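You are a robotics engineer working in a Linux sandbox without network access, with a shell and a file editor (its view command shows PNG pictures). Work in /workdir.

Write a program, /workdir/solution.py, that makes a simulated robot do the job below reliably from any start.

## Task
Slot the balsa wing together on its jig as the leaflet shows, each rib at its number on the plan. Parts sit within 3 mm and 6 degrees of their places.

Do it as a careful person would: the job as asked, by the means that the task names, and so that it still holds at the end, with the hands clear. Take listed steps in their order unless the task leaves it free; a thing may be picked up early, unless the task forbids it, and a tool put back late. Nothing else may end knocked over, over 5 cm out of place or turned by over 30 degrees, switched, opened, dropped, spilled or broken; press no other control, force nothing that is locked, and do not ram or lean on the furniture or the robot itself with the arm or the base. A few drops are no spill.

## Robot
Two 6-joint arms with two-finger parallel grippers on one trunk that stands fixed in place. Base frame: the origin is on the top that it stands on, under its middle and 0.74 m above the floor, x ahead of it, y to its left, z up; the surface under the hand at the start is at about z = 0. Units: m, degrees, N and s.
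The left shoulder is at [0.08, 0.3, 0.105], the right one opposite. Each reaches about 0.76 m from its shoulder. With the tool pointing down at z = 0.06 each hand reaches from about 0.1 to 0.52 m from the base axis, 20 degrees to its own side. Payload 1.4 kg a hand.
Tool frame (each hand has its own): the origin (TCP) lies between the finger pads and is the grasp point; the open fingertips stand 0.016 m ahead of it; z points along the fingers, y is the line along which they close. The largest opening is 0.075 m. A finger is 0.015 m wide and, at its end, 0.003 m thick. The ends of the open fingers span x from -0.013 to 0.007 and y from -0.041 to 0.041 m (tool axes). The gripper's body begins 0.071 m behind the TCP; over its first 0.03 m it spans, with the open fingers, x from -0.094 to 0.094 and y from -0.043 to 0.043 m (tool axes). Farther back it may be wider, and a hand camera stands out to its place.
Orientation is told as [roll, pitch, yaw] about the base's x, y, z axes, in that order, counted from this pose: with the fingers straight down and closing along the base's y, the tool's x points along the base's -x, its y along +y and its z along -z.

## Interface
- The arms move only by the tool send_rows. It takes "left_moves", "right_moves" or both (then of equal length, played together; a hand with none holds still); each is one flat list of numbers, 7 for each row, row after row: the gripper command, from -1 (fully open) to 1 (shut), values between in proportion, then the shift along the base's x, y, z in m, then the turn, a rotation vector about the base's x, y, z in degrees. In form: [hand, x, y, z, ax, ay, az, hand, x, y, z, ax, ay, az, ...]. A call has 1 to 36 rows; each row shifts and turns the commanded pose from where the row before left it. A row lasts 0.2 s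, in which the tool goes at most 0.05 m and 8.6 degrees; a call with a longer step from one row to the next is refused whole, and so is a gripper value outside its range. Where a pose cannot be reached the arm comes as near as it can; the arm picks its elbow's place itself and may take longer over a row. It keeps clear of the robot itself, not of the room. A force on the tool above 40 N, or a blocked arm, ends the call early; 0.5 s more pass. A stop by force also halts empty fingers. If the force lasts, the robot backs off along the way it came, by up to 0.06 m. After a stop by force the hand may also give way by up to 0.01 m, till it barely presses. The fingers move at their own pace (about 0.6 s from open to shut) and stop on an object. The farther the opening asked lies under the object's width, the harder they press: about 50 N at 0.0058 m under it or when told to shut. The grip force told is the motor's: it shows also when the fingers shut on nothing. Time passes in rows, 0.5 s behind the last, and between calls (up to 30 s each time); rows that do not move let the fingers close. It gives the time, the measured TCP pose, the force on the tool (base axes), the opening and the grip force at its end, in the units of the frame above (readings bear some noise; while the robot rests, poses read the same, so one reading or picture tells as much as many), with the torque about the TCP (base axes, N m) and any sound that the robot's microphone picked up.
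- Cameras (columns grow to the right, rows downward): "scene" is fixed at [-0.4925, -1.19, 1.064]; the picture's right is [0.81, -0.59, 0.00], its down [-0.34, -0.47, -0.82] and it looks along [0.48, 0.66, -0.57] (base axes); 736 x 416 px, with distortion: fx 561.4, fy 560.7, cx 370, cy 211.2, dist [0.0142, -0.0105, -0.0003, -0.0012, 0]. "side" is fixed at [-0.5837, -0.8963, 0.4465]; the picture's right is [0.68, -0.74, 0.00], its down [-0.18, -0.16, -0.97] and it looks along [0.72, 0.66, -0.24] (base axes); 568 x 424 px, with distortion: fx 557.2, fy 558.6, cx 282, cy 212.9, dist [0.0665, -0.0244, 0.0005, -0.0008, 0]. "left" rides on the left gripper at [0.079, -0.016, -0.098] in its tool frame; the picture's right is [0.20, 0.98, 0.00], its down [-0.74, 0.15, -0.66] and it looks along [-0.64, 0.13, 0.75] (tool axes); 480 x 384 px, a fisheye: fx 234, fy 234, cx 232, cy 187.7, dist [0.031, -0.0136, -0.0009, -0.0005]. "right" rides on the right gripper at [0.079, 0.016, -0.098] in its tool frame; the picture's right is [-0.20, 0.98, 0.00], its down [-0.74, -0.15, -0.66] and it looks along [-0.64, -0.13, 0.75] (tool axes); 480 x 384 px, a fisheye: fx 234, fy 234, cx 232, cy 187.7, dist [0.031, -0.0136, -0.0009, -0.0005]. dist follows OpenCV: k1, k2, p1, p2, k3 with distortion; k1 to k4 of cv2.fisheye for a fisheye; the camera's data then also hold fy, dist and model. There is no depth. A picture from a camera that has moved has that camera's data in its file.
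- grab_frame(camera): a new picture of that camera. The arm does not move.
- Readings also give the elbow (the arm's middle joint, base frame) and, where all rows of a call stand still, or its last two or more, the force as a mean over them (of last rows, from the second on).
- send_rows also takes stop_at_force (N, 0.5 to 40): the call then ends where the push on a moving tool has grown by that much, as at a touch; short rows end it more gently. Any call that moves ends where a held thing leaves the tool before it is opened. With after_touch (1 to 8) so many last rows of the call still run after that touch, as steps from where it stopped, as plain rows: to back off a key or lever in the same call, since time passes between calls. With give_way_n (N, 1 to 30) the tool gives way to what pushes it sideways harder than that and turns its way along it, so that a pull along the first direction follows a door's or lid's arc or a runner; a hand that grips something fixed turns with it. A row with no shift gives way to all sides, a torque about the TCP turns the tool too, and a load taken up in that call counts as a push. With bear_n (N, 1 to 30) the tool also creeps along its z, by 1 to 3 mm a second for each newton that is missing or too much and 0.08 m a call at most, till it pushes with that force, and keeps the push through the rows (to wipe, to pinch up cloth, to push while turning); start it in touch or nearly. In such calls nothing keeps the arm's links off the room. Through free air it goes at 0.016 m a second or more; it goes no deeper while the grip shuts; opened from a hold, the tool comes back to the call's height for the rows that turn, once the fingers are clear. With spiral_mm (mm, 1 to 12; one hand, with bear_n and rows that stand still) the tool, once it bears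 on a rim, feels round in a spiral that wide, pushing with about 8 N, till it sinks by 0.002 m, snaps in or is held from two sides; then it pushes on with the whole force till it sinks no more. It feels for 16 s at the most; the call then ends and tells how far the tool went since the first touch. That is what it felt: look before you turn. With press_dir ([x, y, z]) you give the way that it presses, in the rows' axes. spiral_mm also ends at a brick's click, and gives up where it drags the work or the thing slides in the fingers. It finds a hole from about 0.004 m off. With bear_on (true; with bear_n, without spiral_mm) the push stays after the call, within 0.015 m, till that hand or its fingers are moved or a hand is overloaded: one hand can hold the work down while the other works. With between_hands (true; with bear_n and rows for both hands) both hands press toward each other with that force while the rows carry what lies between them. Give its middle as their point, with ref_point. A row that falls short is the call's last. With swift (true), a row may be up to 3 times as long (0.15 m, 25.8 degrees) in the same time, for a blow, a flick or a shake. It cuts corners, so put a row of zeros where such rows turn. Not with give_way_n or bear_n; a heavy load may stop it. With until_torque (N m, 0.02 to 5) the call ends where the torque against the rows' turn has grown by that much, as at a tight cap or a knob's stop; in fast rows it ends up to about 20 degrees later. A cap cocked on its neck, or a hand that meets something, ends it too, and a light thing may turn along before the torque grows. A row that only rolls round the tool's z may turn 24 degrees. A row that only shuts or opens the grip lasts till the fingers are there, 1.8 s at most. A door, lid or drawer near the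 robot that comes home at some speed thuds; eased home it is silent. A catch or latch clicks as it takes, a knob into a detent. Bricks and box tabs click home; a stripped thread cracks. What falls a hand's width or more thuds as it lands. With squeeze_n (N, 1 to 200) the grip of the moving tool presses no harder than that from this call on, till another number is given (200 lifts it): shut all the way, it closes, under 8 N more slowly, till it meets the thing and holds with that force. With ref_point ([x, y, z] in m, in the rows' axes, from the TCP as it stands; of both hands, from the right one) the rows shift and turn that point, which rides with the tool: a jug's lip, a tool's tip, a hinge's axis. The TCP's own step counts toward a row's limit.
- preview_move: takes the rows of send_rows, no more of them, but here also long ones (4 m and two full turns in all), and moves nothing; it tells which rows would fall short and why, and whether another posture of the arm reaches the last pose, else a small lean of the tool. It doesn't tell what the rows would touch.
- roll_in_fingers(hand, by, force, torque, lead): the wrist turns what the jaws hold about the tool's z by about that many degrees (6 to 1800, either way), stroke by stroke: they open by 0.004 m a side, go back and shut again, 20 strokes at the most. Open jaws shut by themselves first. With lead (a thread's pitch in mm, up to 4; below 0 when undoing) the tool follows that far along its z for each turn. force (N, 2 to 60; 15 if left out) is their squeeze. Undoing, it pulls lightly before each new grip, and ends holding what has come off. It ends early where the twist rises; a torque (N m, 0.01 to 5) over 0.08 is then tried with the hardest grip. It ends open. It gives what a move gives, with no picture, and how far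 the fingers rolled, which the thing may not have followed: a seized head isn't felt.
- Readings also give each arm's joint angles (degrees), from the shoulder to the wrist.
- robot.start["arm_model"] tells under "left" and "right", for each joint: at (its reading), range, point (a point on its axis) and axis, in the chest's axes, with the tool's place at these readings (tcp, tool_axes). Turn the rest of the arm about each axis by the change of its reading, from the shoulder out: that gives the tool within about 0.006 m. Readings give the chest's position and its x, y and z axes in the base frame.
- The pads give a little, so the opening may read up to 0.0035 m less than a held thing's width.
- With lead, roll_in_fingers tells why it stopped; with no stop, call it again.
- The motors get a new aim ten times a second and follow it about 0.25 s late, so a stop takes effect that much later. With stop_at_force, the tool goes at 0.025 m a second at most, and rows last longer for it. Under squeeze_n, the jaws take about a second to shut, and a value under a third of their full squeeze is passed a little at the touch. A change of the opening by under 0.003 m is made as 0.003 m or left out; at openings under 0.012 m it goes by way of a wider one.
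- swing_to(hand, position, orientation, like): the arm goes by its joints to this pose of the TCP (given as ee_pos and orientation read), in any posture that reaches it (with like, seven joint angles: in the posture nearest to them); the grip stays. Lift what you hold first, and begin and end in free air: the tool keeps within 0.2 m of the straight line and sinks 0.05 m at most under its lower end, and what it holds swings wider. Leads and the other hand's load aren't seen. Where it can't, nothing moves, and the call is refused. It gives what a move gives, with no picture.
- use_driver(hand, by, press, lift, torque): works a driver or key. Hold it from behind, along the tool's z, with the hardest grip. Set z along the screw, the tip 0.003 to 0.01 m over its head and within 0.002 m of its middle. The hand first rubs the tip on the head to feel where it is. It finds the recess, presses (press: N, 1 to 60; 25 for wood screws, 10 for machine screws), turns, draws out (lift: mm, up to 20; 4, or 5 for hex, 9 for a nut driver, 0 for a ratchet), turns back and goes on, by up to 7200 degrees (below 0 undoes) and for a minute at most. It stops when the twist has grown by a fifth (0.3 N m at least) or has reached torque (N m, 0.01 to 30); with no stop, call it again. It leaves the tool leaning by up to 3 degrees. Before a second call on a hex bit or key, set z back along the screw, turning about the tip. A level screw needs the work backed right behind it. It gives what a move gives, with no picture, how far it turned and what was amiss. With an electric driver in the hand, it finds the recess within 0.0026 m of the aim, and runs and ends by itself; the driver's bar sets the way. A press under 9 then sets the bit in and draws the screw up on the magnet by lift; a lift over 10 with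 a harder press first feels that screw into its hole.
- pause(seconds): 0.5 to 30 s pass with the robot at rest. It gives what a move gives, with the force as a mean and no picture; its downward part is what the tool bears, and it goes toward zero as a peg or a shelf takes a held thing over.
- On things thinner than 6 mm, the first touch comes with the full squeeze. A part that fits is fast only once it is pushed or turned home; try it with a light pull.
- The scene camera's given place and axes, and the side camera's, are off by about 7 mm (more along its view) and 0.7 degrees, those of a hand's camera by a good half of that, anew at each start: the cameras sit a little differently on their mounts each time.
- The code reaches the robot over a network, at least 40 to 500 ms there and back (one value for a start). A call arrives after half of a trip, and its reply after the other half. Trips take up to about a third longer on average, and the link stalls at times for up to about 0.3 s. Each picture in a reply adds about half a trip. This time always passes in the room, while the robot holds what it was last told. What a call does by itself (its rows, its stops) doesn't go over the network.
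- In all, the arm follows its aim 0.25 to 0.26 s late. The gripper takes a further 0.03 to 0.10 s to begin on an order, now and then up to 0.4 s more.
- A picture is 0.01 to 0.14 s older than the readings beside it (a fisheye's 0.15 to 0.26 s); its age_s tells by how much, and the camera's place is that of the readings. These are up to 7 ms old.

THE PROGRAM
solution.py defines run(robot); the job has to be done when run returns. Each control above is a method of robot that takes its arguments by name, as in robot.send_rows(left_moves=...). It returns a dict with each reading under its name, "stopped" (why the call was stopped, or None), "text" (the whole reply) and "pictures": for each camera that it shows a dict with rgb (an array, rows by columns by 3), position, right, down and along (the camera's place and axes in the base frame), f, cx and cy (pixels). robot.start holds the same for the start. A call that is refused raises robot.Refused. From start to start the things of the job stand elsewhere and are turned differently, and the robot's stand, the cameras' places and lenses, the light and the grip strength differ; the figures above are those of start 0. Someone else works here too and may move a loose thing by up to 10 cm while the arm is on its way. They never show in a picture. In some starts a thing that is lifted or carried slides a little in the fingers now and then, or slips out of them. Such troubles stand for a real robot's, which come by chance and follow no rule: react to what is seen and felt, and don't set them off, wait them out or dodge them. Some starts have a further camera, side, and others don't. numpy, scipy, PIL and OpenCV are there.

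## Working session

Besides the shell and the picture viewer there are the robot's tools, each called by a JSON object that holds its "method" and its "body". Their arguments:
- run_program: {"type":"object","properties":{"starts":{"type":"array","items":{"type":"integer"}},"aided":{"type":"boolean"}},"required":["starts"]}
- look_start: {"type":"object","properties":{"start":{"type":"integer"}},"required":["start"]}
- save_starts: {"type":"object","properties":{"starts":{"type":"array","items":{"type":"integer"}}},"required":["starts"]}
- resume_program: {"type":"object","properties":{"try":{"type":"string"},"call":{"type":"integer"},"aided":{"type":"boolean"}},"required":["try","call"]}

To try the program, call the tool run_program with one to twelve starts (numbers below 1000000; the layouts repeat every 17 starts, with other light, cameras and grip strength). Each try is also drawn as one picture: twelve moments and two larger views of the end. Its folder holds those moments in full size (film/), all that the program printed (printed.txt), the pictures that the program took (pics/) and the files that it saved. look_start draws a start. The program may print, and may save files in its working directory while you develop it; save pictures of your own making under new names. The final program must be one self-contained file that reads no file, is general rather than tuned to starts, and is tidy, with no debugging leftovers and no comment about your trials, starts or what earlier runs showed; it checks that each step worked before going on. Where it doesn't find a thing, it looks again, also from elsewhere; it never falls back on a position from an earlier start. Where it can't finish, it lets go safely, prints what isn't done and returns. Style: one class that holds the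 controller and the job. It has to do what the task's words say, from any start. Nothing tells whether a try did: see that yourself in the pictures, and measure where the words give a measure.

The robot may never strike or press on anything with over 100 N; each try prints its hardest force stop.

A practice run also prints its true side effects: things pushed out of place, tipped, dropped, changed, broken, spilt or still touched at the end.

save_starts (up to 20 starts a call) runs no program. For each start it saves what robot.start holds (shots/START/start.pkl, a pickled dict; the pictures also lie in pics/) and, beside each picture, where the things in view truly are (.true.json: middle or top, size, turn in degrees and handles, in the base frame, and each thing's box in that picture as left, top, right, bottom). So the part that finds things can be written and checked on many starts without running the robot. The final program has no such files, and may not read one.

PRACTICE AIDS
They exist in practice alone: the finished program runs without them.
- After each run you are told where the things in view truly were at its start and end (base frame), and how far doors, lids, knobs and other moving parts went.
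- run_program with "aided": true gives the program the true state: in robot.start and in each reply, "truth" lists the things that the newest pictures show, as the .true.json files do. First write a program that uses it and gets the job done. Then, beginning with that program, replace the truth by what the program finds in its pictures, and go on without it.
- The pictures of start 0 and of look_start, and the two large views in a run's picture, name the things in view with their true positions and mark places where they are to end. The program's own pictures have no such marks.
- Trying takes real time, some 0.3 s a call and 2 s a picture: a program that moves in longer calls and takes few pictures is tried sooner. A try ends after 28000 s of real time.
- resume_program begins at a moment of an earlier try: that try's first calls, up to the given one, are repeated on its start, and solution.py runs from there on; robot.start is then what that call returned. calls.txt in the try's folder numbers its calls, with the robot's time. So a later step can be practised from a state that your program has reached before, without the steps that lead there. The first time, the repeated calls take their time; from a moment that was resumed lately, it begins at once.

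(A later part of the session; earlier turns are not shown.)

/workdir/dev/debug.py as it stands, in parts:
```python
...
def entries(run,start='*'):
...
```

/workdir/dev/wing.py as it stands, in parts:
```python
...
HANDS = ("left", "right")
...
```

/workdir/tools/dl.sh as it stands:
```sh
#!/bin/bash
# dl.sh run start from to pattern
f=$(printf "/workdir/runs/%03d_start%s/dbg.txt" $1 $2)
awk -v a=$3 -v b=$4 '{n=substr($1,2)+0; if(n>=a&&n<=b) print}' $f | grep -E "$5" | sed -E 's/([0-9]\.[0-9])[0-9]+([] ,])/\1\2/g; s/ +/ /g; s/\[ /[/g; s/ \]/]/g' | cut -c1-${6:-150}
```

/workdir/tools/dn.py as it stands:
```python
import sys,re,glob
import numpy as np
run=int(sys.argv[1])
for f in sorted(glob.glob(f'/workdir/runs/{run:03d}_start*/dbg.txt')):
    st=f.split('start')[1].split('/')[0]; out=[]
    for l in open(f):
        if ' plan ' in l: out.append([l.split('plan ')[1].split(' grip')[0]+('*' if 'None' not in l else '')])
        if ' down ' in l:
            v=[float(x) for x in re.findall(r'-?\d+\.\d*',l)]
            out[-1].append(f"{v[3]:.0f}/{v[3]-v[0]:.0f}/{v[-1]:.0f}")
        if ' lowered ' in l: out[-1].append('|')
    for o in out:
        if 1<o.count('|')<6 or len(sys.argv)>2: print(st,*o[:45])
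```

{"method": "run_program", "body": {"starts": [1,2,4,5,7,10,11,12,13,16], "aided": true}}

```text
start 1: the program ran to its end; ended at 2696 s after 1069 calls; force stops 0; side effects: none; picture: runs/014_start1/film.png
truly, at the start (base frame, m): number one rib middle [0.388, -0.329, 0.018], turned 180.0 degrees; number two rib middle [0.289, -0.326, 0.018], turned -180.0 degrees; number three rib middle [0.454, -0.324, 0.018], turned 180.0 degrees; number four rib middle [0.223, -0.322, 0.018], turned -180.0 degrees; number five rib middle [0.355, -0.32, 0.018], turned -180.0 degrees; number six rib middle [0.487, -0.317, 0.018], turned -180.0 degrees; number seven rib middle [0.256, -0.315, 0.018], turned -180.0 degrees; number eight rib middle [0.421, -0.313, 0.018], turned -180.0 degrees; number nine rib middle [0.322, -0.311, 0.018], turned -180.0 degrees; main spar middle [0.357, 0.058, 0.019], turned -82.0 degrees; rear spar middle [0.381, 0.254, 0.018], turned 0.0 degrees; trailing edge strip middle [0.38, 0.372, 0.016], turned 6.0 degrees; leading edge dowel middle [0.383, 0.286, 0.016], turned 0.0 degrees; top spar middle [0.383, 0.32, 0.016], turned 0.0 degrees; wing tip block middle [0.476, -0.012, 0.008], turned -5.0 degrees; black gear middle [0.343, -0.51, 0.019], turned -90.0 degrees
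truly, at the end (base frame, m): number one rib middle [0.305, 0.15, 0.024], turned -90.0 degrees; number two rib middle [0.303, 0.11, 0.024], turned -90.0 degrees; number three rib middle [0.3, 0.07, 0.024], turned -89.0 degrees; number four rib middle [0.298, 0.03, 0.024], turned -90.0 degrees; number five rib middle [0.296, -0.01, 0.024], turned -90.0 degrees; number six rib middle [0.294, -0.05, 0.024], turned -90.0 degrees; number seven rib middle [0.291, -0.09, 0.024], turned -90.0 degrees; number eight rib middle [0.289, -0.13, 0.024], turned -90.0 degrees; number nine rib middle [0.287, -0.17, 0.024], turned -90.0 degrees; main spar middle [0.271, -0.014, 0.019], turned -90.0 degrees; rear spar middle [0.317, -0.013, 0.018], turned -90.0 degrees; trailing edge strip middle [0.365, -0.007, 0.016], turned -90.0 degrees; leading edge dowel middle [0.24, -0.011, 0.026], turned -90.0 degrees; top spar middle [0.383, 0.32, 0.016], turned 0.0 degrees; wing tip block middle [0.295, -0.188, 0.02], turned -91.0 degrees; brass gear middle [0.288, -0.51, 0.019], turned -90.0 degrees
the dowel isn't where it was
the dowel isn't where it was
the dowel isn't where it was
the dowel isn't where it was
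the dowel isn't where it was
the dowel isn't where it was
Not done, for the dowel doesn't go into its seat. Left to fit: dowel, top spar.
calls 1069 sim 2695.7 cpu 257 wall 3127

start 2: the program ran to its end; ended at 1330 s after 681 calls; force stops 0; side effects: wing tip is still touched; picture: runs/014_start2/film.png
truly, at the start (base frame, m): number one rib middle [0.388, -0.229, 0.018], turned 180.0 degrees; number two rib middle [0.289, -0.226, 0.018], turned -180.0 degrees; number three rib middle [0.454, -0.224, 0.018], turned 180.0 degrees; number four rib middle [0.223, -0.222, 0.018], turned -180.0 degrees; number five rib middle [0.355, -0.22, 0.018], turned -180.0 degrees; number six rib middle [0.487, -0.217, 0.018], turned -180.0 degrees; number seven rib middle [0.256, -0.215, 0.018], turned -180.0 degrees; number eight rib middle [0.421, -0.213, 0.018], turned -180.0 degrees; number nine rib middle [0.322, -0.211, 0.018], turned -180.0 degrees; main spar middle [0.24, 0.111, 0.019], turned -156.0 degrees; rear spar middle [0.381, 0.354, 0.018], turned 0.0 degrees; trailing edge strip middle [0.38, 0.472, 0.016], turned 6.0 degrees; leading edge dowel middle [0.383, 0.386, 0.016], turned 0.0 degrees; top spar middle [0.383, 0.42, 0.016], turned 0.0 degrees; wing tip block middle [0.6, -0.244, 0.008], turned 171.0 degrees; black gear middle [0.343, -0.41, 0.019], turned -90.0 degrees
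truly, at the end (base frame, m): number one rib middle [0.305, 0.25, 0.024], turned -90.0 degrees; number two rib middle [0.302, 0.21, 0.024], turned -90.0 degrees; number three rib middle [0.3, 0.17, 0.024], turned -90.0 degrees; number four rib middle [0.298, 0.13, 0.024], turned -90.0 degrees; number five rib middle [0.296, 0.09, 0.024], turned -90.0 degrees; number six rib middle [0.293, 0.05, 0.024], turned -90.0 degrees; number seven rib middle [0.291, 0.01, 0.024], turned -90.0 degrees; number eight rib middle [0.289, -0.03, 0.024], turned -90.0 degrees; number nine rib middle [0.286, -0.069, 0.024], turned -90.0 degrees; main spar middle [0.271, 0.087, 0.019], turned -90.0 degrees; rear spar middle [0.317, 0.087, 0.018], turned -90.0 degrees; trailing edge strip middle [0.365, 0.093, 0.016], turned -90.0 degrees; leading edge dowel middle [0.383, 0.386, 0.016], turned 0.0 degrees; top spar middle [0.383, 0.42, 0.016], turned 0.0 degrees; wing tip block middle [0.331, -0.182, 0.146], turned -91.0 degrees; output gear middle [0.288, -0.46, 0.026], turned -90.0 degrees
the left hand doesn't get to where the tip block needs it
row 16 steps farther than a row can; nothing moved
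row 19 steps farther than a row can; nothing moved
row 15 steps farther than a row can; nothing moved
row 17 steps farther than a row can; nothing moved
row 20 steps farther than a row can; nothing moved
row 15 steps farther than a row can; nothing moved
row 16 steps farther than a row can; nothing moved
row 16 steps farther than a row can; nothing moved
Not done, for the tip block doesn't go into its seat. Left to fit: tip block, dowel, top spar.
row 16 steps farther than a row can; nothing moved
calls 681 sim 1329.3 cpu 109 wall 1325

start 4: the program ran to its end; ended at 2003 s after 901 calls; force stops 0; side effects: none; picture: runs/014_start4/film.png
truly, at the start (base frame, m): number one rib middle [0.388, -0.229, 0.018], turned 180.0 degrees; number two rib middle [0.289, -0.226, 0.018], turned -180.0 degrees; number three rib middle [0.454, -0.224, 0.018], turned 180.0 degrees; number four rib middle [0.223, -0.222, 0.018], turned -180.0 degrees; number five rib middle [0.355, -0.22, 0.018], turned -180.0 degrees; number six rib middle [0.487, -0.217, 0.018], turned -180.0 degrees; number seven rib middle [0.256, -0.215, 0.018], turned -180.0 degrees; number eight rib middle [0.421, -0.213, 0.018], turned -180.0 degrees; number nine rib middle [0.322, -0.211, 0.018], turned -180.0 degrees; main spar middle [0.278, 0.097, 0.019], turned 154.0 degrees; rear spar middle [0.381, 0.354, 0.018], turned 0.0 degrees; trailing edge strip middle [0.38, 0.472, 0.016], turned 6.0 degrees; leading edge dowel middle [0.383, 0.386, 0.016], turned 0.0 degrees; top spar middle [0.383, 0.42, 0.016], turned 0.0 degrees; wing tip block middle [0.469, -0.053, 0.008], turned -3.0 degrees; black gear middle [0.343, -0.41, 0.019], turned -90.0 degrees
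truly, at the end (base frame, m): number one rib middle [0.305, 0.25, 0.024], turned -90.0 degrees; number two rib middle [0.302, 0.21, 0.024], turned -90.0 degrees; number three rib middle [0.3, 0.17, 0.024], turned -90.0 degrees; number four rib middle [0.298, 0.13, 0.024], turned -90.0 degrees; number five rib middle [0.295, 0.09, 0.024], turned -90.0 degrees; number six rib middle [0.293, 0.05, 0.024], turned -90.0 degrees; number seven rib middle [0.291, 0.01, 0.024], turned -90.0 degrees; number eight rib middle [0.288, -0.03, 0.024], turned -90.0 degrees; number nine rib middle [0.286, -0.07, 0.024], turned -90.0 degrees; main spar middle [0.271, 0.086, 0.019], turned -90.0 degrees; rear spar middle [0.317, 0.086, 0.018], turned -90.0 degrees; trailing edge strip middle [0.365, 0.093, 0.016], turned -90.0 degrees; leading edge dowel middle [0.24, 0.093, 0.019], turned -90.0 degrees; top spar middle [0.271, 0.093, 0.033], turned -90.0 degrees; wing tip block middle [0.296, -0.092, 0.023], turned -87.0 degrees; ball bearing middle [0.233, -0.41, 0.017], turned -90.0 degrees
the dowel isn't where it was
the right hand has come down on something
the right hand has come down on something
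the right hand has come down on something
the right hand has come down on something
the right hand has come down on something
the right hand has come down on something
the right hand has come down on something
the right hand has come down on something
the right hand has come down on something
the right hand has come down on something
Not done, for the tip block doesn't go into its seat. Left to fit: nothing.
calls 901 sim 2002.5 cpu 175 wall 2112

start 5: the program ran to its end; ended at 2140 s after 960 calls; force stops 0; side effects: none; picture: runs/014_start5/film.png
truly, at the start (base frame, m): number one rib middle [0.388, -0.329, 0.018], turned 180.0 degrees; number two rib middle [0.289, -0.326, 0.018], turned -180.0 degrees; number three rib middle [0.454, -0.324, 0.018], turned 180.0 degrees; number four rib middle [0.223, -0.322, 0.018], turned -180.0 degrees; number five rib middle [0.355, -0.32, 0.018], turned -180.0 degrees; number six rib middle [0.487, -0.317, 0.018], turned -180.0 degrees; number seven rib middle [0.256, -0.315, 0.018], turned -180.0 degrees; number eight rib middle [0.421, -0.313, 0.018], turned -180.0 degrees; number nine rib middle [0.322, -0.311, 0.018], turned -180.0 degrees; main spar middle [0.201, 0.088, 0.018], turned -35.0 degrees; rear spar middle [0.383, 0.239, 0.018], turned 1.0 degrees; trailing edge strip middle [0.38, 0.372, 0.016], turned 6.0 degrees; leading edge dowel middle [0.383, 0.286, 0.016], turned 0.0 degrees; top spar middle [0.383, 0.32, 0.016], turned 0.0 degrees; wing tip block middle [0.456, -0.147, 0.008], turned -14.0 degrees; black gear middle [0.343, -0.51, 0.019], turned -90.0 degrees
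truly, at the end (base frame, m): number one rib middle [0.305, 0.15, 0.024], turned -90.0 degrees; number two rib middle [0.302, 0.11, 0.024], turned -89.0 degrees; number three rib middle [0.3, 0.07, 0.024], turned -90.0 degrees; number four rib middle [0.298, 0.03, 0.024], turned -90.0 degrees; number five rib middle [0.296, -0.01, 0.024], turned -90.0 degrees; number six rib middle [0.294, -0.05, 0.024], turned -89.0 degrees; number seven rib middle [0.291, -0.09, 0.024], turned -90.0 degrees; number eight rib middle [0.289, -0.13, 0.024], turned -90.0 degrees; number nine rib middle [0.287, -0.17, 0.024], turned -90.0 degrees; main spar middle [0.271, -0.014, 0.019], turned -90.0 degrees; rear spar middle [0.317, -0.013, 0.018], turned -90.0 degrees; trailing edge strip middle [0.365, -0.007, 0.016], turned -90.0 degrees; leading edge dowel middle [0.24, -0.016, 0.025], turned 90.0 degrees; top spar middle [0.383, 0.32, 0.016], turned 0.0 degrees; wing tip block middle [0.295, -0.188, 0.02], turned -90.0 degrees; ball bearing middle [0.233, -0.51, 0.017], turned -90.0 degrees
the dowel isn't where it was
the dowel isn't where it was
the right hand has come down on something
the right hand has come down on something
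the right hand has come down on something
the dowel isn't where it was
the right hand has come down on something
Not done, for the dowel doesn't go into its seat. Left to fit: dowel, top spar.
calls 960 sim 2139.8 cpu 348 wall 2351

start 7: the program ran to its end; ended at 1735 s after 875 calls; force stops 0; side effects: none; picture: runs/014_start7/film.png
truly, at the start (base frame, m): number one rib middle [0.388, -0.229, 0.018], turned 180.0 degrees; number two rib middle [0.289, -0.226, 0.018], turned -180.0 degrees; number three rib middle [0.454, -0.224, 0.018], turned 180.0 degrees; number four rib middle [0.223, -0.222, 0.018], turned -180.0 degrees; number five rib middle [0.355, -0.22, 0.018], turned -180.0 degrees; number six rib middle [0.487, -0.217, 0.018], turned -180.0 degrees; number seven rib middle [0.256, -0.215, 0.018], turned -180.0 degrees; number eight rib middle [0.421, -0.213, 0.018], turned -180.0 degrees; number nine rib middle [0.322, -0.211, 0.018], turned -180.0 degrees; main spar middle [0.296, 0.096, 0.019], turned 118.0 degrees; rear spar middle [0.381, 0.354, 0.018], turned 0.0 degrees; trailing edge strip middle [0.38, 0.472, 0.016], turned 6.0 degrees; leading edge dowel middle [0.383, 0.386, 0.016], turned 0.0 degrees; top spar middle [0.383, 0.42, 0.016], turned 0.0 degrees; wing tip block middle [0.465, 0.028, 0.008], turned 3.0 degrees; black gear middle [0.343, -0.41, 0.019], turned -90.0 degrees
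truly, at the end (base frame, m): number one rib middle [0.304, 0.25, 0.024], turned -90.0 degrees; number two rib middle [0.302, 0.21, 0.024], turned -90.0 degrees; number three rib middle [0.3, 0.17, 0.024], turned -90.0 degrees; number four rib middle [0.298, 0.13, 0.024], turned -90.0 degrees; number five rib middle [0.296, 0.09, 0.024], turned -90.0 degrees; number six rib middle [0.293, 0.05, 0.024], turned -90.0 degrees; number seven rib middle [0.291, 0.01, 0.024], turned -90.0 degrees; number eight rib middle [0.289, -0.03, 0.024], turned -90.0 degrees; number nine rib middle [0.287, -0.07, 0.024], turned -90.0 degrees; main spar middle [0.271, 0.087, 0.019], turned -90.0 degrees; rear spar middle [0.317, 0.087, 0.018], turned -90.0 degrees; trailing edge strip middle [0.365, 0.093, 0.016], turned -90.0 degrees; leading edge dowel middle [0.24, 0.094, 0.019], turned -90.0 degrees; top spar middle [0.271, 0.094, 0.033], turned -90.0 degrees; wing tip block middle [0.296, -0.089, 0.02], turned -89.0 degrees; ball bearing middle [0.233, -0.41, 0.017], turned -90.0 degrees
the rib 1 isn't where it was
the rib 4 isn't where it was
The wing is slotted together.
calls 875 sim 1734.8 cpu 156 wall 1853

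start 10: the program ran to its end; ended at 2211 s after 1000 calls; force stops 1, the hardest at 44 N; side effects: none; picture: runs/014_start10/film.png
truly, at the start (base frame, m): number one rib middle [0.388, -0.329, 0.018], turned 180.0 degrees; number two rib middle [0.289, -0.326, 0.018], turned -180.0 degrees; number three rib middle [0.454, -0.324, 0.018], turned 180.0 degrees; number four rib middle [0.223, -0.322, 0.018], turned -180.0 degrees; number five rib middle [0.355, -0.32, 0.018], turned -180.0 degrees; number six rib middle [0.487, -0.317, 0.018], turned -180.0 degrees; number seven rib middle [0.256, -0.315, 0.018], turned -180.0 degrees; number eight rib middle [0.421, -0.313, 0.018], turned -180.0 degrees; number nine rib middle [0.322, -0.311, 0.018], turned -180.0 degrees; main spar middle [0.287, -0.032, 0.019], turned -78.0 degrees; rear spar middle [0.381, 0.254, 0.018], turned 0.0 degrees; trailing edge strip middle [0.38, 0.372, 0.016], turned 6.0 degrees; leading edge dowel middle [0.383, 0.286, 0.016], turned 0.0 degrees; top spar middle [0.383, 0.32, 0.016], turned 0.0 degrees; wing tip block middle [0.598, -0.3, 0.008], turned -89.0 degrees; black gear middle [0.343, -0.51, 0.019], turned -90.0 degrees
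truly, at the end (base frame, m): number one rib middle [0.315, 0.136, 0.033], turned -92.0 degrees; number two rib middle [0.312, 0.096, 0.024], turned -91.0 degrees; number three rib middle [0.308, 0.056, 0.025], turned -91.0 degrees; number four rib middle [0.304, 0.016, 0.026], turned -91.0 degrees; number five rib middle [0.299, -0.024, 0.027], turned -91.0 degrees; number six rib middle [0.295, -0.064, 0.028], turned -91.0 degrees; number seven rib middle [0.291, -0.103, 0.029], turned -91.0 degrees; number eight rib middle [0.287, -0.143, 0.03], turned -91.0 degrees; number nine rib middle [0.282, -0.183, 0.03], turned -91.0 degrees; main spar middle [0.275, -0.027, 0.022], turned -93.0 degrees; rear spar middle [0.321, -0.027, 0.02], turned -93.0 degrees; trailing edge strip middle [0.381, -0.01, 0.016], turned -97.0 degrees; leading edge dowel middle [0.244, -0.019, 0.021], turned 87.0 degrees; top spar middle [0.274, -0.029, 0.035], turned -93.0 degrees; wing tip block middle [0.291, -0.203, 0.026], turned -90.0 degrees; ball bearing middle [0.233, -0.51, 0.017], turned -90.0 degrees
the dowel isn't where it was
the right hand has come down on something
the right hand has come down on something
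the right hand has come down on something
the right hand has come down on something
the right hand has come down on something
the right hand has come down on something
the right hand has come down on something
the right hand has come down on something
the right hand has come down on something
Not done, for the tip block doesn't go into its seat. Left to fit: nothing.
calls 1000 sim 2211.3 cpu 178 wall 2461

start 11: the program ran to its end; ended at 1319 s after 637 calls; force stops 0; side effects: none; picture: runs/014_start11/film.png
truly, at the start (base frame, m): number one rib middle [0.388, -0.329, 0.018], turned 180.0 degrees; number two rib middle [0.289, -0.326, 0.018], turned -180.0 degrees; number three rib middle [0.454, -0.324, 0.018], turned 180.0 degrees; number four rib middle [0.223, -0.322, 0.018], turned -180.0 degrees; number five rib middle [0.355, -0.32, 0.018], turned -180.0 degrees; number six rib middle [0.487, -0.317, 0.018], turned -180.0 degrees; number seven rib middle [0.256, -0.315, 0.018], turned -180.0 degrees; number eight rib middle [0.421, -0.313, 0.018], turned -180.0 degrees; number nine rib middle [0.322, -0.311, 0.018], turned -180.0 degrees; main spar middle [0.381, 0.222, 0.019], turned 0.0 degrees; rear spar middle [0.381, 0.254, 0.018], turned 0.0 degrees; trailing edge strip middle [0.38, 0.372, 0.016], turned 6.0 degrees; leading edge dowel middle [0.383, 0.286, 0.016], turned 0.0 degrees; top spar middle [0.383, 0.32, 0.016], turned 0.0 degrees; wing tip block middle [0.451, -0.07, 0.008], turned 160.0 degrees; black gear middle [0.343, -0.51, 0.019], turned -90.0 degrees
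truly, at the end (base frame, m): number one rib middle [0.305, 0.15, 0.024], turned -90.0 degrees; number two rib middle [0.302, 0.11, 0.024], turned -90.0 degrees; number three rib middle [0.3, 0.07, 0.024], turned -90.0 degrees; number four rib middle [0.298, 0.03, 0.024], turned -90.0 degrees; number five rib middle [0.295, -0.01, 0.024], turned -90.0 degrees; number six rib middle [0.293, -0.05, 0.024], turned -90.0 degrees; number seven rib middle [0.291, -0.09, 0.024], turned -90.0 degrees; number eight rib middle [0.288, -0.13, 0.024], turned -90.0 degrees; number nine rib middle [0.286, -0.17, 0.024], turned -90.0 degrees; main spar middle [0.271, -0.013, 0.019], turned -90.0 degrees; rear spar middle [0.317, -0.013, 0.018], turned -90.0 degrees; trailing edge strip middle [0.365, -0.007, 0.016], turned -90.0 degrees; leading edge dowel middle [0.24, -0.007, 0.019], turned -90.0 degrees; top spar middle [0.271, -0.006, 0.033], turned -90.0 degrees; wing tip block middle [0.296, -0.189, 0.02], turned -89.0 degrees; ball bearing middle [0.233, -0.51, 0.017], turned -90.0 degrees
The wing is slotted together.
calls 637 sim 1319.0 cpu 93 wall 1444

start 12: the program ran to its end; ended at 1468 s after 706 calls; force stops 0; side effects: none; picture: runs/014_start12/film.png
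truly, at the start (base frame, m): number one rib middle [0.388, -0.329, 0.018], turned 180.0 degrees; number two rib middle [0.289, -0.326, 0.018], turned -180.0 degrees; number three rib middle [0.454, -0.324, 0.018], turned 180.0 degrees; number four rib middle [0.223, -0.322, 0.018], turned -180.0 degrees; number five rib middle [0.355, -0.32, 0.018], turned -180.0 degrees; number six rib middle [0.487, -0.317, 0.018], turned -180.0 degrees; number seven rib middle [0.256, -0.315, 0.018], turned -180.0 degrees; number eight rib middle [0.421, -0.313, 0.018], turned -180.0 degrees; number nine rib middle [0.322, -0.311, 0.018], turned -180.0 degrees; main spar middle [0.381, 0.222, 0.019], turned 0.0 degrees; rear spar middle [0.381, 0.254, 0.018], turned 0.0 degrees; trailing edge strip middle [0.38, 0.372, 0.016], turned 6.0 degrees; leading edge dowel middle [0.383, 0.286, 0.016], turned 0.0 degrees; top spar middle [0.383, 0.32, 0.016], turned 0.0 degrees; wing tip block middle [0.459, -0.022, 0.008], turned -6.0 degrees; black gear middle [0.343, -0.51, 0.019], turned -90.0 degrees
truly, at the end (base frame, m): number one rib middle [0.304, 0.15, 0.024], turned -90.0 degrees; number two rib middle [0.302, 0.11, 0.024], turned -91.0 degrees; number three rib middle [0.3, 0.07, 0.024], turned -90.0 degrees; number four rib middle [0.298, 0.03, 0.024], turned -90.0 degrees; number five rib middle [0.295, -0.01, 0.024], turned -90.0 degrees; number six rib middle [0.293, -0.05, 0.024], turned -90.0 degrees; number seven rib middle [0.291, -0.09, 0.024], turned -90.0 degrees; number eight rib middle [0.289, -0.13, 0.024], turned -90.0 degrees; number nine rib middle [0.287, -0.17, 0.024], turned -90.0 degrees; main spar middle [0.271, -0.014, 0.019], turned -90.0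 degrees; rear spar middle [0.317, -0.014, 0.018], turned -90.0 degrees; trailing edge strip middle [0.364, -0.007, 0.016], turned -90.0 degrees; leading edge dowel middle [0.239, -0.01, 0.026], turned -90.0 degrees; top spar middle [0.383, 0.32, 0.016], turned 0.0 degrees; wing tip block middle [0.296, -0.188, 0.02], turned -90.0 degrees; ball bearing middle [0.233, -0.51, 0.017], turned -90.0 degrees
the dowel isn't where it was
Not done, for the dowel isn't to be seen. Left to fit: dowel, top spar.
calls 706 sim 1467.6 cpu 175 wall 1646

start 13: the program ran to its end; ended at 1533 s after 763 calls; force stops 1, the hardest at 40 N; side effects: none; picture: runs/014_start13/film.png
truly, at the start (base frame, m): number one rib middle [0.388, -0.229, 0.018], turned 180.0 degrees; number two rib middle [0.289, -0.226, 0.018], turned -180.0 degrees; number three rib middle [0.454, -0.224, 0.018], turned 180.0 degrees; number four rib middle [0.223, -0.222, 0.018], turned -180.0 degrees; number five rib middle [0.355, -0.22, 0.018], turned -180.0 degrees; number six rib middle [0.487, -0.217, 0.018], turned -180.0 degrees; number seven rib middle [0.256, -0.215, 0.018], turned -180.0 degrees; number eight rib middle [0.421, -0.213, 0.018], turned -180.0 degrees; number nine rib middle [0.322, -0.211, 0.018], turned -180.0 degrees; main spar middle [0.327, 0.186, 0.019], turned -159.0 degrees; rear spar middle [0.381, 0.354, 0.018], turned 0.0 degrees; trailing edge strip middle [0.38, 0.472, 0.016], turned 6.0 degrees; leading edge dowel middle [0.383, 0.386, 0.016], turned 0.0 degrees; top spar middle [0.383, 0.42, 0.016], turned 0.0 degrees; wing tip block middle [0.458, 0.028, 0.008], turned -171.0 degrees; black gear middle [0.343, -0.41, 0.019],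 turned -90.0 degrees
truly, at the end (base frame, m): number one rib middle [0.305, 0.25, 0.024], turned -90.0 degrees; number two rib middle [0.303, 0.21, 0.024], turned -90.0 degrees; number three rib middle [0.3, 0.17, 0.024], turned -90.0 degrees; number four rib middle [0.298, 0.13, 0.024], turned -90.0 degrees; number five rib middle [0.296, 0.09, 0.024], turned -90.0 degrees; number six rib middle [0.293, 0.05, 0.024], turned -90.0 degrees; number seven rib middle [0.291, 0.01, 0.024], turned -90.0 degrees; number eight rib middle [0.288, -0.03, 0.024], turned -90.0 degrees; number nine rib middle [0.286, -0.07, 0.024], turned -90.0 degrees; main spar middle [0.271, 0.086, 0.019], turned -90.0 degrees; rear spar middle [0.317, 0.086, 0.018], turned -90.0 degrees; trailing edge strip middle [0.365, 0.093, 0.016], turned -90.0 degrees; leading edge dowel middle [0.24, 0.093, 0.019], turned -90.0 degrees; top spar middle [0.271, 0.094, 0.033], turned -90.0 degrees; wing tip block middle [0.295, -0.089, 0.02], turned -89.0 degrees; ball bearing middle [0.233, -0.41, 0.017], turned -90.0 degrees
the right arm stopped: stopped in row 1 (right hand): the force on the tool passed its limit at 40 N (the readings are from after the stop); the commanded pose is now the measured one
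the main spar isn't where it was
The wing is slotted together.
calls 763 sim 1533.4 cpu 141 wall 1658

start 16: the program ran to its end; ended at 1553 s after 803 calls; force stops 0; side effects: none; picture: runs/014_start16/film.png
truly, at the start (base frame, m): number one rib middle [0.388, -0.229, 0.018], turned 180.0 degrees; number two rib middle [0.289, -0.226, 0.018], turned -180.0 degrees; number three rib middle [0.454, -0.224, 0.018], turned 180.0 degrees; number four rib middle [0.223, -0.222, 0.018], turned -180.0 degrees; number five rib middle [0.355, -0.22, 0.018], turned -180.0 degrees; number six rib middle [0.487, -0.217, 0.018], turned -180.0 degrees; number seven rib middle [0.256, -0.215, 0.018], turned -180.0 degrees; number eight rib middle [0.421, -0.213, 0.018], turned -180.0 degrees; number nine rib middle [0.322, -0.211, 0.018], turned -180.0 degrees; main spar middle [0.244, 0.065, 0.019], turned -131.0 degrees; rear spar middle [0.384, 0.341, 0.018], turned 1.0 degrees; trailing edge strip middle [0.38, 0.472, 0.016], turned 6.0 degrees; leading edge dowel middle [0.383, 0.386, 0.016], turned 0.0 degrees; top spar middle [0.383, 0.42, 0.016], turned 0.0 degrees; wing tip block middle [0.428, -0.057, 0.008], turned 179.0 degrees; black gear middle [0.343, -0.41, 0.019], turned -90.0 degrees
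truly, at the end (base frame, m): number one rib middle [0.305, 0.25, 0.024], turned -91.0 degrees; number two rib middle [0.302, 0.21, 0.024], turned -90.0 degrees; number three rib middle [0.3, 0.17, 0.024], turned -90.0 degrees; number four rib middle [0.298, 0.13, 0.024], turned -90.0 degrees; number five rib middle [0.296, 0.09, 0.024], turned -90.0 degrees; number six rib middle [0.294, 0.05, 0.024], turned -90.0 degrees; number seven rib middle [0.292, 0.01, 0.024], turned -91.0 degrees; number eight rib middle [0.289, -0.03, 0.024], turned -91.0 degrees; number nine rib middle [0.287, -0.07, 0.024], turned -90.0 degrees; main spar middle [0.271, 0.087, 0.019], turned -90.0 degrees; rear spar middle [0.317, 0.086, 0.018], turned -90.0 degrees; trailing edge strip middle [0.365, 0.093, 0.016], turned -90.0 degrees; leading edge dowel middle [0.241, 0.094, 0.019], turned -90.0 degrees; top spar middle [0.272, 0.094, 0.033], turned -90.0 degrees; wing tip block middle [0.296, -0.089, 0.02], turned -89.0 degrees; ball bearing middle [0.233, -0.41, 0.017], turned -90.0 degrees
the left hand has come down on something
the dowel isn't where it was
The wing is slotted together.
calls 803 sim 1552.6 cpu 148 wall 1699
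```

```bash
cd /workdir && python tools/dn.py 14 all | grep -E "^[0-9]+ (dowel|top)" | grep -v '\*' | awk '!s[$1$2]++' | cut -c1-210; python tools/dn.py 14 all | grep -E "^[0-9]+ tip" | awk 'NF>4' | cut -c1-230
```

```text
1 dowel left 16/-1/0 16/-0/0 17/1/-1 15/2/-1 13/1/-1 10/1/2 8/1/-0 6/2/4 6/3/8 5/4/11 6/3/5 6/3/7 5/4/7 | 11/1/-0 9/-0/-0 10/2/1 8/1/-0 6/2/1 6/3/6 5/4/9 6/3/2 6/3/8 5/4/7 | 10/1/0 16/-1/1 17/1/-1 16/-0/-1 13/1
1 tip block right* 8/1/-0 5/1/1 1/-1/-1 -1/1/5 -1/3/8 | -0/2/-1
1 tip block right 16/-1/-0 13/1/2 10/1/-0 7/0/-1 4/0/0 1/0/0 -1/2/5 -1/3/5 | 0/1/3Traceback (most recent call last):
  File "/workdir/tools/dn.py", line 10, in <module>
    out[-1].append(f"{v[3]:.0f}/{v[3]-v[0]:.0f}/{v[-1]:.0f}")
                      ~^^^
IndexError: list index out of range
Traceback (most recent call last):
  File "/workdir/tools/dn.py", line 10, in <module>
    out[-1].append(f"{v[3]:.0f}/{v[3]-v[0]:.0f}/{v[-1]:.0f}")
                      ~^^^
IndexError: list index out of range
```

```bash
cd /workdir && for s in 4 10 7; do tools/dl.sh 14 $s 500 9999 "state tip|plan tip|slid" 170 | awk 'NR<10'; done; python tools/ev.py 14 | cut -c1-130
```

```text
[531] state tip block [196.2 10.6 -12.0 0.0 0.2 86.9] 235.6 195.1 truth (array([173.7, 36.1 , -12.]), -3.0, 0, [0.0, 0.0])
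[531] plan tip block right grip 9 7.8 direct 7.8 None
[565] state tip block [0.6 -0.6 0.0 -0.8 -0.3 -0.2] 1.3 2.0 truth (array([0.7, 0.1 , 0.]), -90.0, 0, [0.0, 0.0])
[565] state tip block [0.6 -0.6 0.0 -0.8 -0.3 -0.2] 1.3 2.0 truth (array([0.7, 0.1 , 0.]), -90.0, 0, [0.0, 0.0])
[614] slid [-0.2 3.7 0.3 -0.2 -0.2 0.1] [-2.7, 1.6, -0.1]
[641] cand slide -3.0 1.5 -0.8
[641] cand slide 3.0 1.5 -0.8
[641] cand slide -3.0 1.6 -0.8
[641] cand slide 3.0 1.6 -0.8
[521] state tip block [176.5 33.9 -12.0 -0.2 -0.1 90.7] 237.2 282.0 truth (array([152.7, 59.1 , -12.]), 1.0, 0, [0.0, 0.0])
[521] plan tip block right grip 9 0.2 direct 0.2 None
[563] state tip block [0.4 -1.0 -0.1 -1.0 -0.0 0.5] 1.5 1.6 truth (array([0.7, 0.1 , 0.]), -89.0, 0, [0.0, 0.0])
[563] state tip block [0.4 -1.0 -0.1 -1.0 -0.0 0.5] 1.5 1.6 truth (array([0.7, 0.1 , 0.]), -89.0, 0, [0.0, 0.0])
[658] slid [-0.3 5.5 -0.1 -0.9 -0.3 -0.1] [-2.2, 3.7, 0.1]
[683] slid [-1.7 4.4 1.8 -1.0 0.1 -0.] [-1.4, -5.1, 0.4]
[720] slid [-0.6 3.9 1.9 -1.5 0.2 0.0] [-2.1, -6.3, -1.0]
[748] cand slide -7.0 0.4 -1.5
[748] cand slide 7.0 0.4 -1.5
[672] state tip block [194.4 91.5 -12.0 0.0 -0.0 92.9] 292.8 203.6 truth (array([169.7, 117.1 , -12.]), 3.0, 0, [0.0, 0.0])
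[672] plan tip block left grip 30 2.4 direct 11.8 (array([446.1, -49.5, 0.]), 91)
[710] state tip block [176.1 33.6 -13.0 -0.1 -0.4 89.3] 235.4 286.0 truth (array([152.7, 59.1 , -12.]), -1.0, 0, [0.0, 0.0])
[710] plan tip block right grip 9 1.2 direct 1.2 None
[748] state tip block [0.4 -0.6 0.3 -0.0 0.6 0.1] 1.2 1.2 truth (array([0.7, 0.1 , 0.]), -90.0, 0, [0.0, 0.0])
[748] state tip block [0.4 -0.6 0.3 -0.0 0.6 0.1] 1.2 1.2 truth (array([0.7, 0.1 , 0.]), -90.0, 0, [0.0, 0.0])
[804] slid [0.2 4. 1.1 -0.4 0.0 -0.0] [-2.7, 1.8, -0.5]
[840] slid [-0.0 6.0 0.0 -0.1 0.2 0.3] [-2.7, 2.3, 0.7]
[872] state tip block [0.2 -0.7 0.1 -0.6 0.2 0.9] 1.4 1.3 truth (array([0.7, 0.1 , 0.]), -89.0, 0, [0.0, 0.0])
1
10
   [30-40] wing leaflet [0.57, 0.01, 0.133] -> [0.572, 0.02, 0.133] yaw -103.0 tilt 0
   [497] STOP stopped in row 21 (right hand): the force on the tool passed its limit at 44 N (the readin
   [481-503] wing leaflet [0.572, 0.021, 0.133] -> [0.576, 0.057, 0.133] yaw -104.0 tilt 0
   [503-506] wing leaflet [0.576, 0.057, 0.133] -> [0.591, 0.06, 0.133] yaw -101.0 tilt 0
   [648-664] tip block [0.296, -0.189, 0.02] -> [0.295, -0.189, 0.023] yaw -90.0 tilt 11
   [950-955] rib 1 [0.305, 0.15, 0.024] -> [0.304, 0.126, 0.159] yaw -90.0 tilt 16
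   [950-955] rib 2 [0.302, 0.11, 0.024] -> [0.302, 0.088, 0.148] yaw -91.0 tilt 16
   [950-955] rib 3 [0.3, 0.07, 0.024] -> [0.299, 0.049, 0.137] yaw -91.0 tilt 16
11
12
13
   [460] STOP stopped in row 1 (right hand): the force on the tool passed its limit at 40 N (the reading
16
2
4
   [604-620] tip block [0.296, -0.089, 0.02] -> [0.296, -0.088, 0.023] yaw -89.0 tilt 11
   [655-668] dowel [0.24, 0.093, 0.025] -> [0.24, 0.094, 0.019] yaw -90.0 tilt 0
   [655-668] tip block [0.296, -0.088, 0.023] -> [0.296, -0.092, 0.024] yaw -87.0 tilt 14
5
   [689-701] dowel [0.239, -0.011, 0.026] -> [0.239, -0.015, 0.025] yaw 90.0 tilt 3
7
```

```bash
cd /workdir && sed -i "s/if ' down ' in l:/if '  down ' in l:/" tools/dn.py; tools/dl.sh 14 10 478 522 "state|plan|TROUBLE|steer|held|gap|lowered" 150; echo; tools/dl.sh 14 13 440 470 "state|plan|TROUBLE|steer|held|gap|lowered|down" 130; echo; tools/dl.sh 14 2 600 690 "state|plan|TROUBLE|steer|held|gap|lowered" 150 | head -24
```

```text
[481] steer [-1.3 2.0 -1.8 0.3 0.1 0.2] aim [0.2 -0. 0. -0.2 0.0 -0.0] trim [2.5 -2.3 -6.6 -0.0 0.1 -0.1]
[484] steer [-0.1 0.8 -2.2 -0.0 0.1 0.0] aim [-0.2 -0.2 0.2 0.1 0.0 -0.0] trim [2.4 -2.5 -5.4 -0.0 0.1 -0.1]
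[487] steer [-3.5 -0.5 -3.8 -0.2 0.9 0.2] aim [-0.5 0.4 -0.4 -0.1 0.2 0.3] trim [4.0 -2.4 -3.8 0.0 -0.2 -0.1]
[490] steer [0.5 0.5 1.8 0.0 -0.2 -0.0] aim [0.0 -0.0 -0.0 -0.1 0.1 -0.1] trim [3.8 -2.5 -4.6 0.0 -0.2 -0.1]
[493] steer [-0.1 -0.2 -0.7 0.0 -0.0 0.0] aim [0. -0.3 0.1 0.1 -0.1 -0.0] trim [3.8 -2.3 -4.4 0.0 -0.1 -0.1]
[494] gap 30.4
[497] TROUBLE the right arm stopped: stopped in row 21 (right hand): the force on the tool passed its limit at 44 N (the readings are from after the s
[503] held [0.4 0.7 0.7 -0.0 -0.5 -0.4]
[506] steer [-2.8 0.5 0.5 -0.0 0.5 0.0] aim [-0.0 -0.0 -0.0 0.0 -0.1 -0.0] trim [6.2 -2.3 -4.9 0.1 -0.6 -0.1]
[509] steer [-0.8 0.2 0.7 0.2 -0.0 0.1] aim [-0.0 0.0 -0.0 -0.0 -0.0 0.0] trim [6.7 -2.5 -5.2 0.0 -0.6 -0.2]
[514] lowered -0.3 probe [0. 0. 0.] part [0.1 -0.1 -0.3 -0.0 -0.1 0.0] in hand [0.4 0.7 0.7 0.1 -0.5 -0.4]
[521] state tip block [176.5 33.9 -12.0 -0.2 -0.1 90.7] 237.2 282.0 truth (array([152.7, 59.1 , -12.]), 1.0, 0, [0.0, 0.0])
[521] plan tip block right grip 9 0.2 direct 0.2 None

[440] down 8.4 [-1.1 0. 8.5 -0.1 -1.4 0.1] lean [0.5 0.6 -0.1] -1.7
[441] down 5.2 [-1.9 0.4 4.6 -0.0 -1.4 0.1] lean [1.1 0.4 -0.1] -1.0
[442] down 1.4 [-0.5 -0.5 1.0 -0.1 -0.5 -0.2] lean [1.2 0.6 -0.0] 1.4
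[443] down -2.2 [0.1 0.2 -0.2 0.1 -0.0 -0.2] lean [1.2 0.5 0.0] 0.1
[444] down -3.6 [-0.1 0.2 -0.6 0.3 0.1 -0.1] lean [1.2 0.4 0.1] 9.3
[444] lowered -0.7 probe [0. 0. 0.] part [-0.1 0.4 -0.6 0.3 0.1 -0.1] in hand [0.0 -0.0 -1.6 -0.3 -0.8 -0.1]
[445] down -1.2 [0.5 0.0 -0.2 0.1 0.2 -0.2] lean [0.9 0.4 0.2] 0.7
[451] state rib 6 [0.5 0.3 -0.3 -0.8 -0.7 -0.4] 1.2 0.6 truth (array([0.7, 1.5 , 0.]), -90.0, 0, [0.0, 0.0])
[451] state rib 6 [0.5 0.3 -0.3 -0.8 -0.7 -0.4] 1.2 0.6 truth (array([0.7, 1.5 , 0.]), -90.0, 0, [0.0, 0.0])
[451] state rib 7 [-15.2 -204.6 -5.7 -0.0 0.0 -90.0] 327.7 75.4 truth (array([-35. , -224.5, -6.]), -180.0, 0, [0.0, 0.0])
[451] plan rib 7 right grip 4 0.1 direct 0.1 None
[456] steer [-0.9 -1.6 1.6 0. 0.1 -0.0] aim [-0.0 -0.1 0. -0. 0.1 -0.0] trim [1.5 -2.6 -0.4 0.0 -0.3 0.3]
[459] steer [-0.2 -0.1 -0.1 0.1 -0.0 0.1] aim [0.0 0.0 -0.0 -0.1 -0.0 0.0] trim [1.7 -2.3 -0.4 0.1 -0.4 0.2]
[460] TROUBLE the right arm stopped: stopped in row 1 (right hand): the force on the tool passed its limit at 40 N (the readings a
[464] state rib 7 [-15.1 -204.7 -5.8 -0.2 0.0 -90.0] 327.9 220.4 truth (array([-35. , -223.5, -6.]), 180.0, 0, [0.0, 0.0])
[464] plan rib 7 right grip 4 0.1 direct 0.1 None
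[468] steer [-0.9 -0.1 0.9 -0.2 -0.0 -0.0] aim [-0.2 0.5 0. -0. 0.0 -0.0] trim [2.6 -2.4 -0.9 0.2 -0.4 0.1]

[602] steer [14.2 -39.3 -0.6 -10.0 -3.5 -0.1] aim [0.0 0. 0.1 -0.2 -0.2 -0.0] trim [-0.9 3.1 -0.3 0.2 0.2 0.3]
[605] steer [12.4 -34. -3.6 -8.7 -3.0 -0.2] aim [0. 0. -0. -0. -0. -0.] trim [-1.0 2.7 0.2 0.1 0.2 0.3]
[608] steer [13.2 -36.4 -0.2 -9.4 -3.3 -0.1] aim [0. 0. -0. 0. 0. -0.] trim [-1.5 3.0 -0.2 0.2 0.2 0.2]
[611] steer [12.6 -34.9 -2.1 -8.8 -3.1 -0.2] aim [-0. -0. 0. -0. 0. 0.] trim [-1.4 3.0 -0.3 0.2 0.2 0.3]
[611] TROUBLE the left hand doesn't get to where the tip block needs it
[617] held [-0.0 0.0 0.2 -0.0 0.2 -0.0]
[620] steer [12.7 -33.5 -4.0 -8.4 -2.9 -0.2] aim [-0. 0. -0. 0. 0. -0.] trim [-1.4 2.7 1.6 -0.0 0.0 0.3]
[623] steer [11.6 -31.7 -2.8 -8.3 -2.8 -0.1] aim [-0. -0. 0. -0. -0. 0.] trim [-0.9 2.0 1.9 -0.2 -0.0 0.3]
[626] steer [11.4 -32.6 -3.3 -8.1 -2.9 -0.3] aim [0.0 -0.0 0.3 -0.2 -0.0 0.] trim [-0.8 1.6 2.7 -0.4 -0.0 0.4]
[629] steer [11.3 -31.4 -2.4 -8.0 -2.9 -0.1] aim [-0. 0. 0. 0. 0. 0.] trim [-0.8 1.3 3. -0.4 -0.0 0.4]
[632] steer [12.4 -34.4 2. -9.0 -3.2 -0.0] aim [0. 0. 0. 0. -0. -0.] trim [-1.3 1.8 1.9 -0.2 0.0 0.3]
[632] TROUBLE the left hand doesn't get to where the tip block needs it
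[636] TROUBLE the left hand doesn't get to where the tip block needs it
[641] TROUBLE row 16 steps farther than a row can; nothing moved
[646] TROUBLE row 19 steps farther than a row can; nothing moved
[651] TROUBLE row 15 steps farther than a row can; nothing moved
[656] TROUBLE row 17 steps farther than a row can; nothing moved
[661] TROUBLE row 20 steps farther than a row can; nothing moved
[666] TROUBLE row 15 steps farther than a row can; nothing moved
[671] TROUBLE row 16 steps farther than a row can; nothing moved
[676] TROUBLE row 16 steps farther than a row can; nothing moved
```

```bash
cd /workdir && cat > tools/rw.py <<'E'
import sys,re; sys.path[:0]=['/workdir/dev','/workdir/tools']
from debug import *
E=entries(int(sys.argv[1]),sys.argv[2]); calls={e['n']:e for e in E if e['kind']=='send_rows'}
for n in map(int,sys.argv[3:]):
    if n not in calls: continue
    e=calls[n]; h=[h for h in HANDS if h+'_moves' in e['args']][0]; r=e['r']; rows=np.array(e['args'][h+'_moves']).reshape(-1,7)
    print(n,h,len(rows),'sum',(rows.sum(0)[1:4]*1e3).round(),r['time_s'],r[h+'_ee_pos'],r[h+'_orientation'],r[h+'_contact_force'],r[h+'_joint angles'])
E
python tools/rw.py 14 13 454 455 457 458 460 461 462; python tools/rw.py 14 10 494 495 496 497 498; python tools/rw.py 14 2 592 593 594 595 596 598 601; tools/dl.sh 14 2 560 600 "plan|state tip" 170;  tools/dl.sh 14 10 460 480 "plan|state tip" 170; grep -h -i leaflet -A12 shots/10/*/*scene*.true.json shots/10/*scene*.true.json 2>/dev/null | tr -d ' \n' | cut -c1-300
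```

```text
454 right 1 sum [-0. -0.  0.] 916.5 [0.2541, -0.2109, 0.0726] [-0.1, -0.2, -85.2] [0.7, 0.5, -1.4] [13.0, -14.1, 0.0, 128.8, 65.4, 90.2, 98.2]
455 right 12 sum [-0. -0.  0.] 919.6 [0.2524, -0.2117, 0.0712] [-0.7, -0.4, -85.8] [-0.3, -0.3, 0.5] [13.0, -14.0, 0.0, 129.0, 65.7, 90.3, 98.8]
457 right 4 sum [  0.   2. -40.] 921.6 [0.2507, -0.212, 0.0324] [-1.0, -0.4, -85.9] [0.2, -0.7, 1.0] [13.0, -11.4, 0.0, 136.2, 56.3, 90.3, 98.9]
458 right 12 sum [ 0. -0.  0.] 924.7 [0.2529, -0.2104, 0.0309] [-0.7, -0.5, -85.8] [-2.2, -0.9, -0.5] [13.4, -11.0, 0.0, 136.3, 55.4, 90.3, 99.1]
460 right 6 sum [0. 0. 0.] 926.6 [0.2531, -0.2112, 0.0317] [-0.5, -0.1, -86.2] [-0.3, 0.5, 2.1] [13.0, -11.3, 0.0, 136.3, 55.5, 90.0, 99.1]
461 right 3 sum [0. 0. 0.] 928.1 [0.2529, -0.2112, 0.0315] [-0.6, -0.1, -86.1] [-0.4, 0.7, 2.4] [13.0, -11.3, 0.0, 136.4, 55.4, 90.0, 99.1]
462 right 6 sum [-0. -0. 38.] 930.0 [0.2532, -0.2103, 0.069] [-0.6, -0.1, -85.9] [0.3, -0.5, -2.2] [13.1, -13.7, 0.0, 129.4, 64.9, 90.1, 99.1]
494 right 6 sum [0. 0. 0.] 1090.2 [0.5866, -0.2992, 0.0241] [-0.6, -21.2, -1.6] [4.6, -0.5, 0.6] [0.3, 52.3, 0.0, 52.1, 54.5, 91.2, 1.8]
495 right 7 sum [-2. -0. 17.] 1092.4 [0.5882, -0.2983, 0.0447] [-0.7, -21.5, -1.5] [-7.7, 0.3, -0.6] [0.5, 52.6, 0.0, 46.8, 59.2, 91.4, 1.8]
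496 right 3 sum [ 1. -1. 36.] 1094.4 [0.5878, -0.2992, 0.0818] [-0.6, -22.0, -1.5] [-0.4, -0.6, 0.2] [0.4, 54.1, 0.0, 35.5, 68.4, 91.3, 1.8]
497 right 22 sum [-141.  158.   -0.] 1099.6 [0.4404, -0.2087, 0.0906] [-4.3, -7.8, 67.5] [0.9, -4.3, 3.9] [17.1, 25.0, 0.0, 81.1, 65.6, 86.8, -49.9]
498 right 3 sum [0. 0. 0.] 1101.0 [0.4407, -0.2096, 0.0908] [-4.3, -7.9, 67.4] [-3.0, -3.1, -1.5] [16.9, 25.0, 0.0, 81.1, 65.6, 86.7, -50.0]
592 left 7 sum [-1. -0. 17.] 1188.7 [0.447, 0.0976, 0.0337] [3.8, 28.0, 91.1] [-1.2, 0.8, -0.7] [12.2, 33.6, 0.0, 91.4, 52.2, 61.8, 103.1]
593 left 3 sum [ 1.  0. 38.] 1190.0 [0.4492, 0.098, 0.0691] [3.1, 28.2, 91.0] [-0.5, -0.4, -2.1] [12.1, 31.0, 0.0, 87.1, 58.3, 61.9, 103.2]
594 left 36 sum [-122. -171.   10.] 1197.8 [0.3258, -0.0732, 0.0781] [2.9, 24.0, -138.9] [1.8, -3.3, -1.5] [67.7, 52.0, 0.0, 47.7, 85.5, 113.6, -70.7]
595 left 10 sum [-29. -15.   6.] 1200.5 [0.2954, -0.0871, 0.0845] [-23.5, 26.7, 167.1] [0.7, -6.0, -0.4] [74.9, 44.6, 0.0, 63.6, 82.7, 123.5, -109.0]
598 left 12 sum [-0.  0. -1.] 1207.8 [0.314, -0.1262, 0.0567] [-11.1, 14.4, 176.2] [0.1, -0.4, 1.1] [69.6, 55.7, 0.0, 42.7, 86.2, 107.6, -112.1]
601 left 12 sum [-0. -0. -0.] 1212.3 [0.315, -0.1239, 0.058] [-10.9, 13.8, 176.6] [-2.1, 5.7, -2.0] [69.1, 55.1, 0.0, 43.3, 86.2, 107.0, -112.3]
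[582] state tip block [175.8 202.6 -12.2 0.3 -0.5 -89.1] 327.3 354.5 truth (array([150.7, 179.1 , -12.]), -179.0, 0, [0.0, 0.0])
[582] plan tip block left grip 48 8.3 direct 8.3 None
[477] state tip block [302.2 -111.5 -11.2 -0.3 -0.2 1.1] 322.7 279.8 truth (array([302.7, -110.9 , -12.]), -89.0, 0, [0.0, 0.0])
[477] plan tip block right grip 6 2.2 direct 10.2 (array([456.2, -165.5, 0.]), 91)
```

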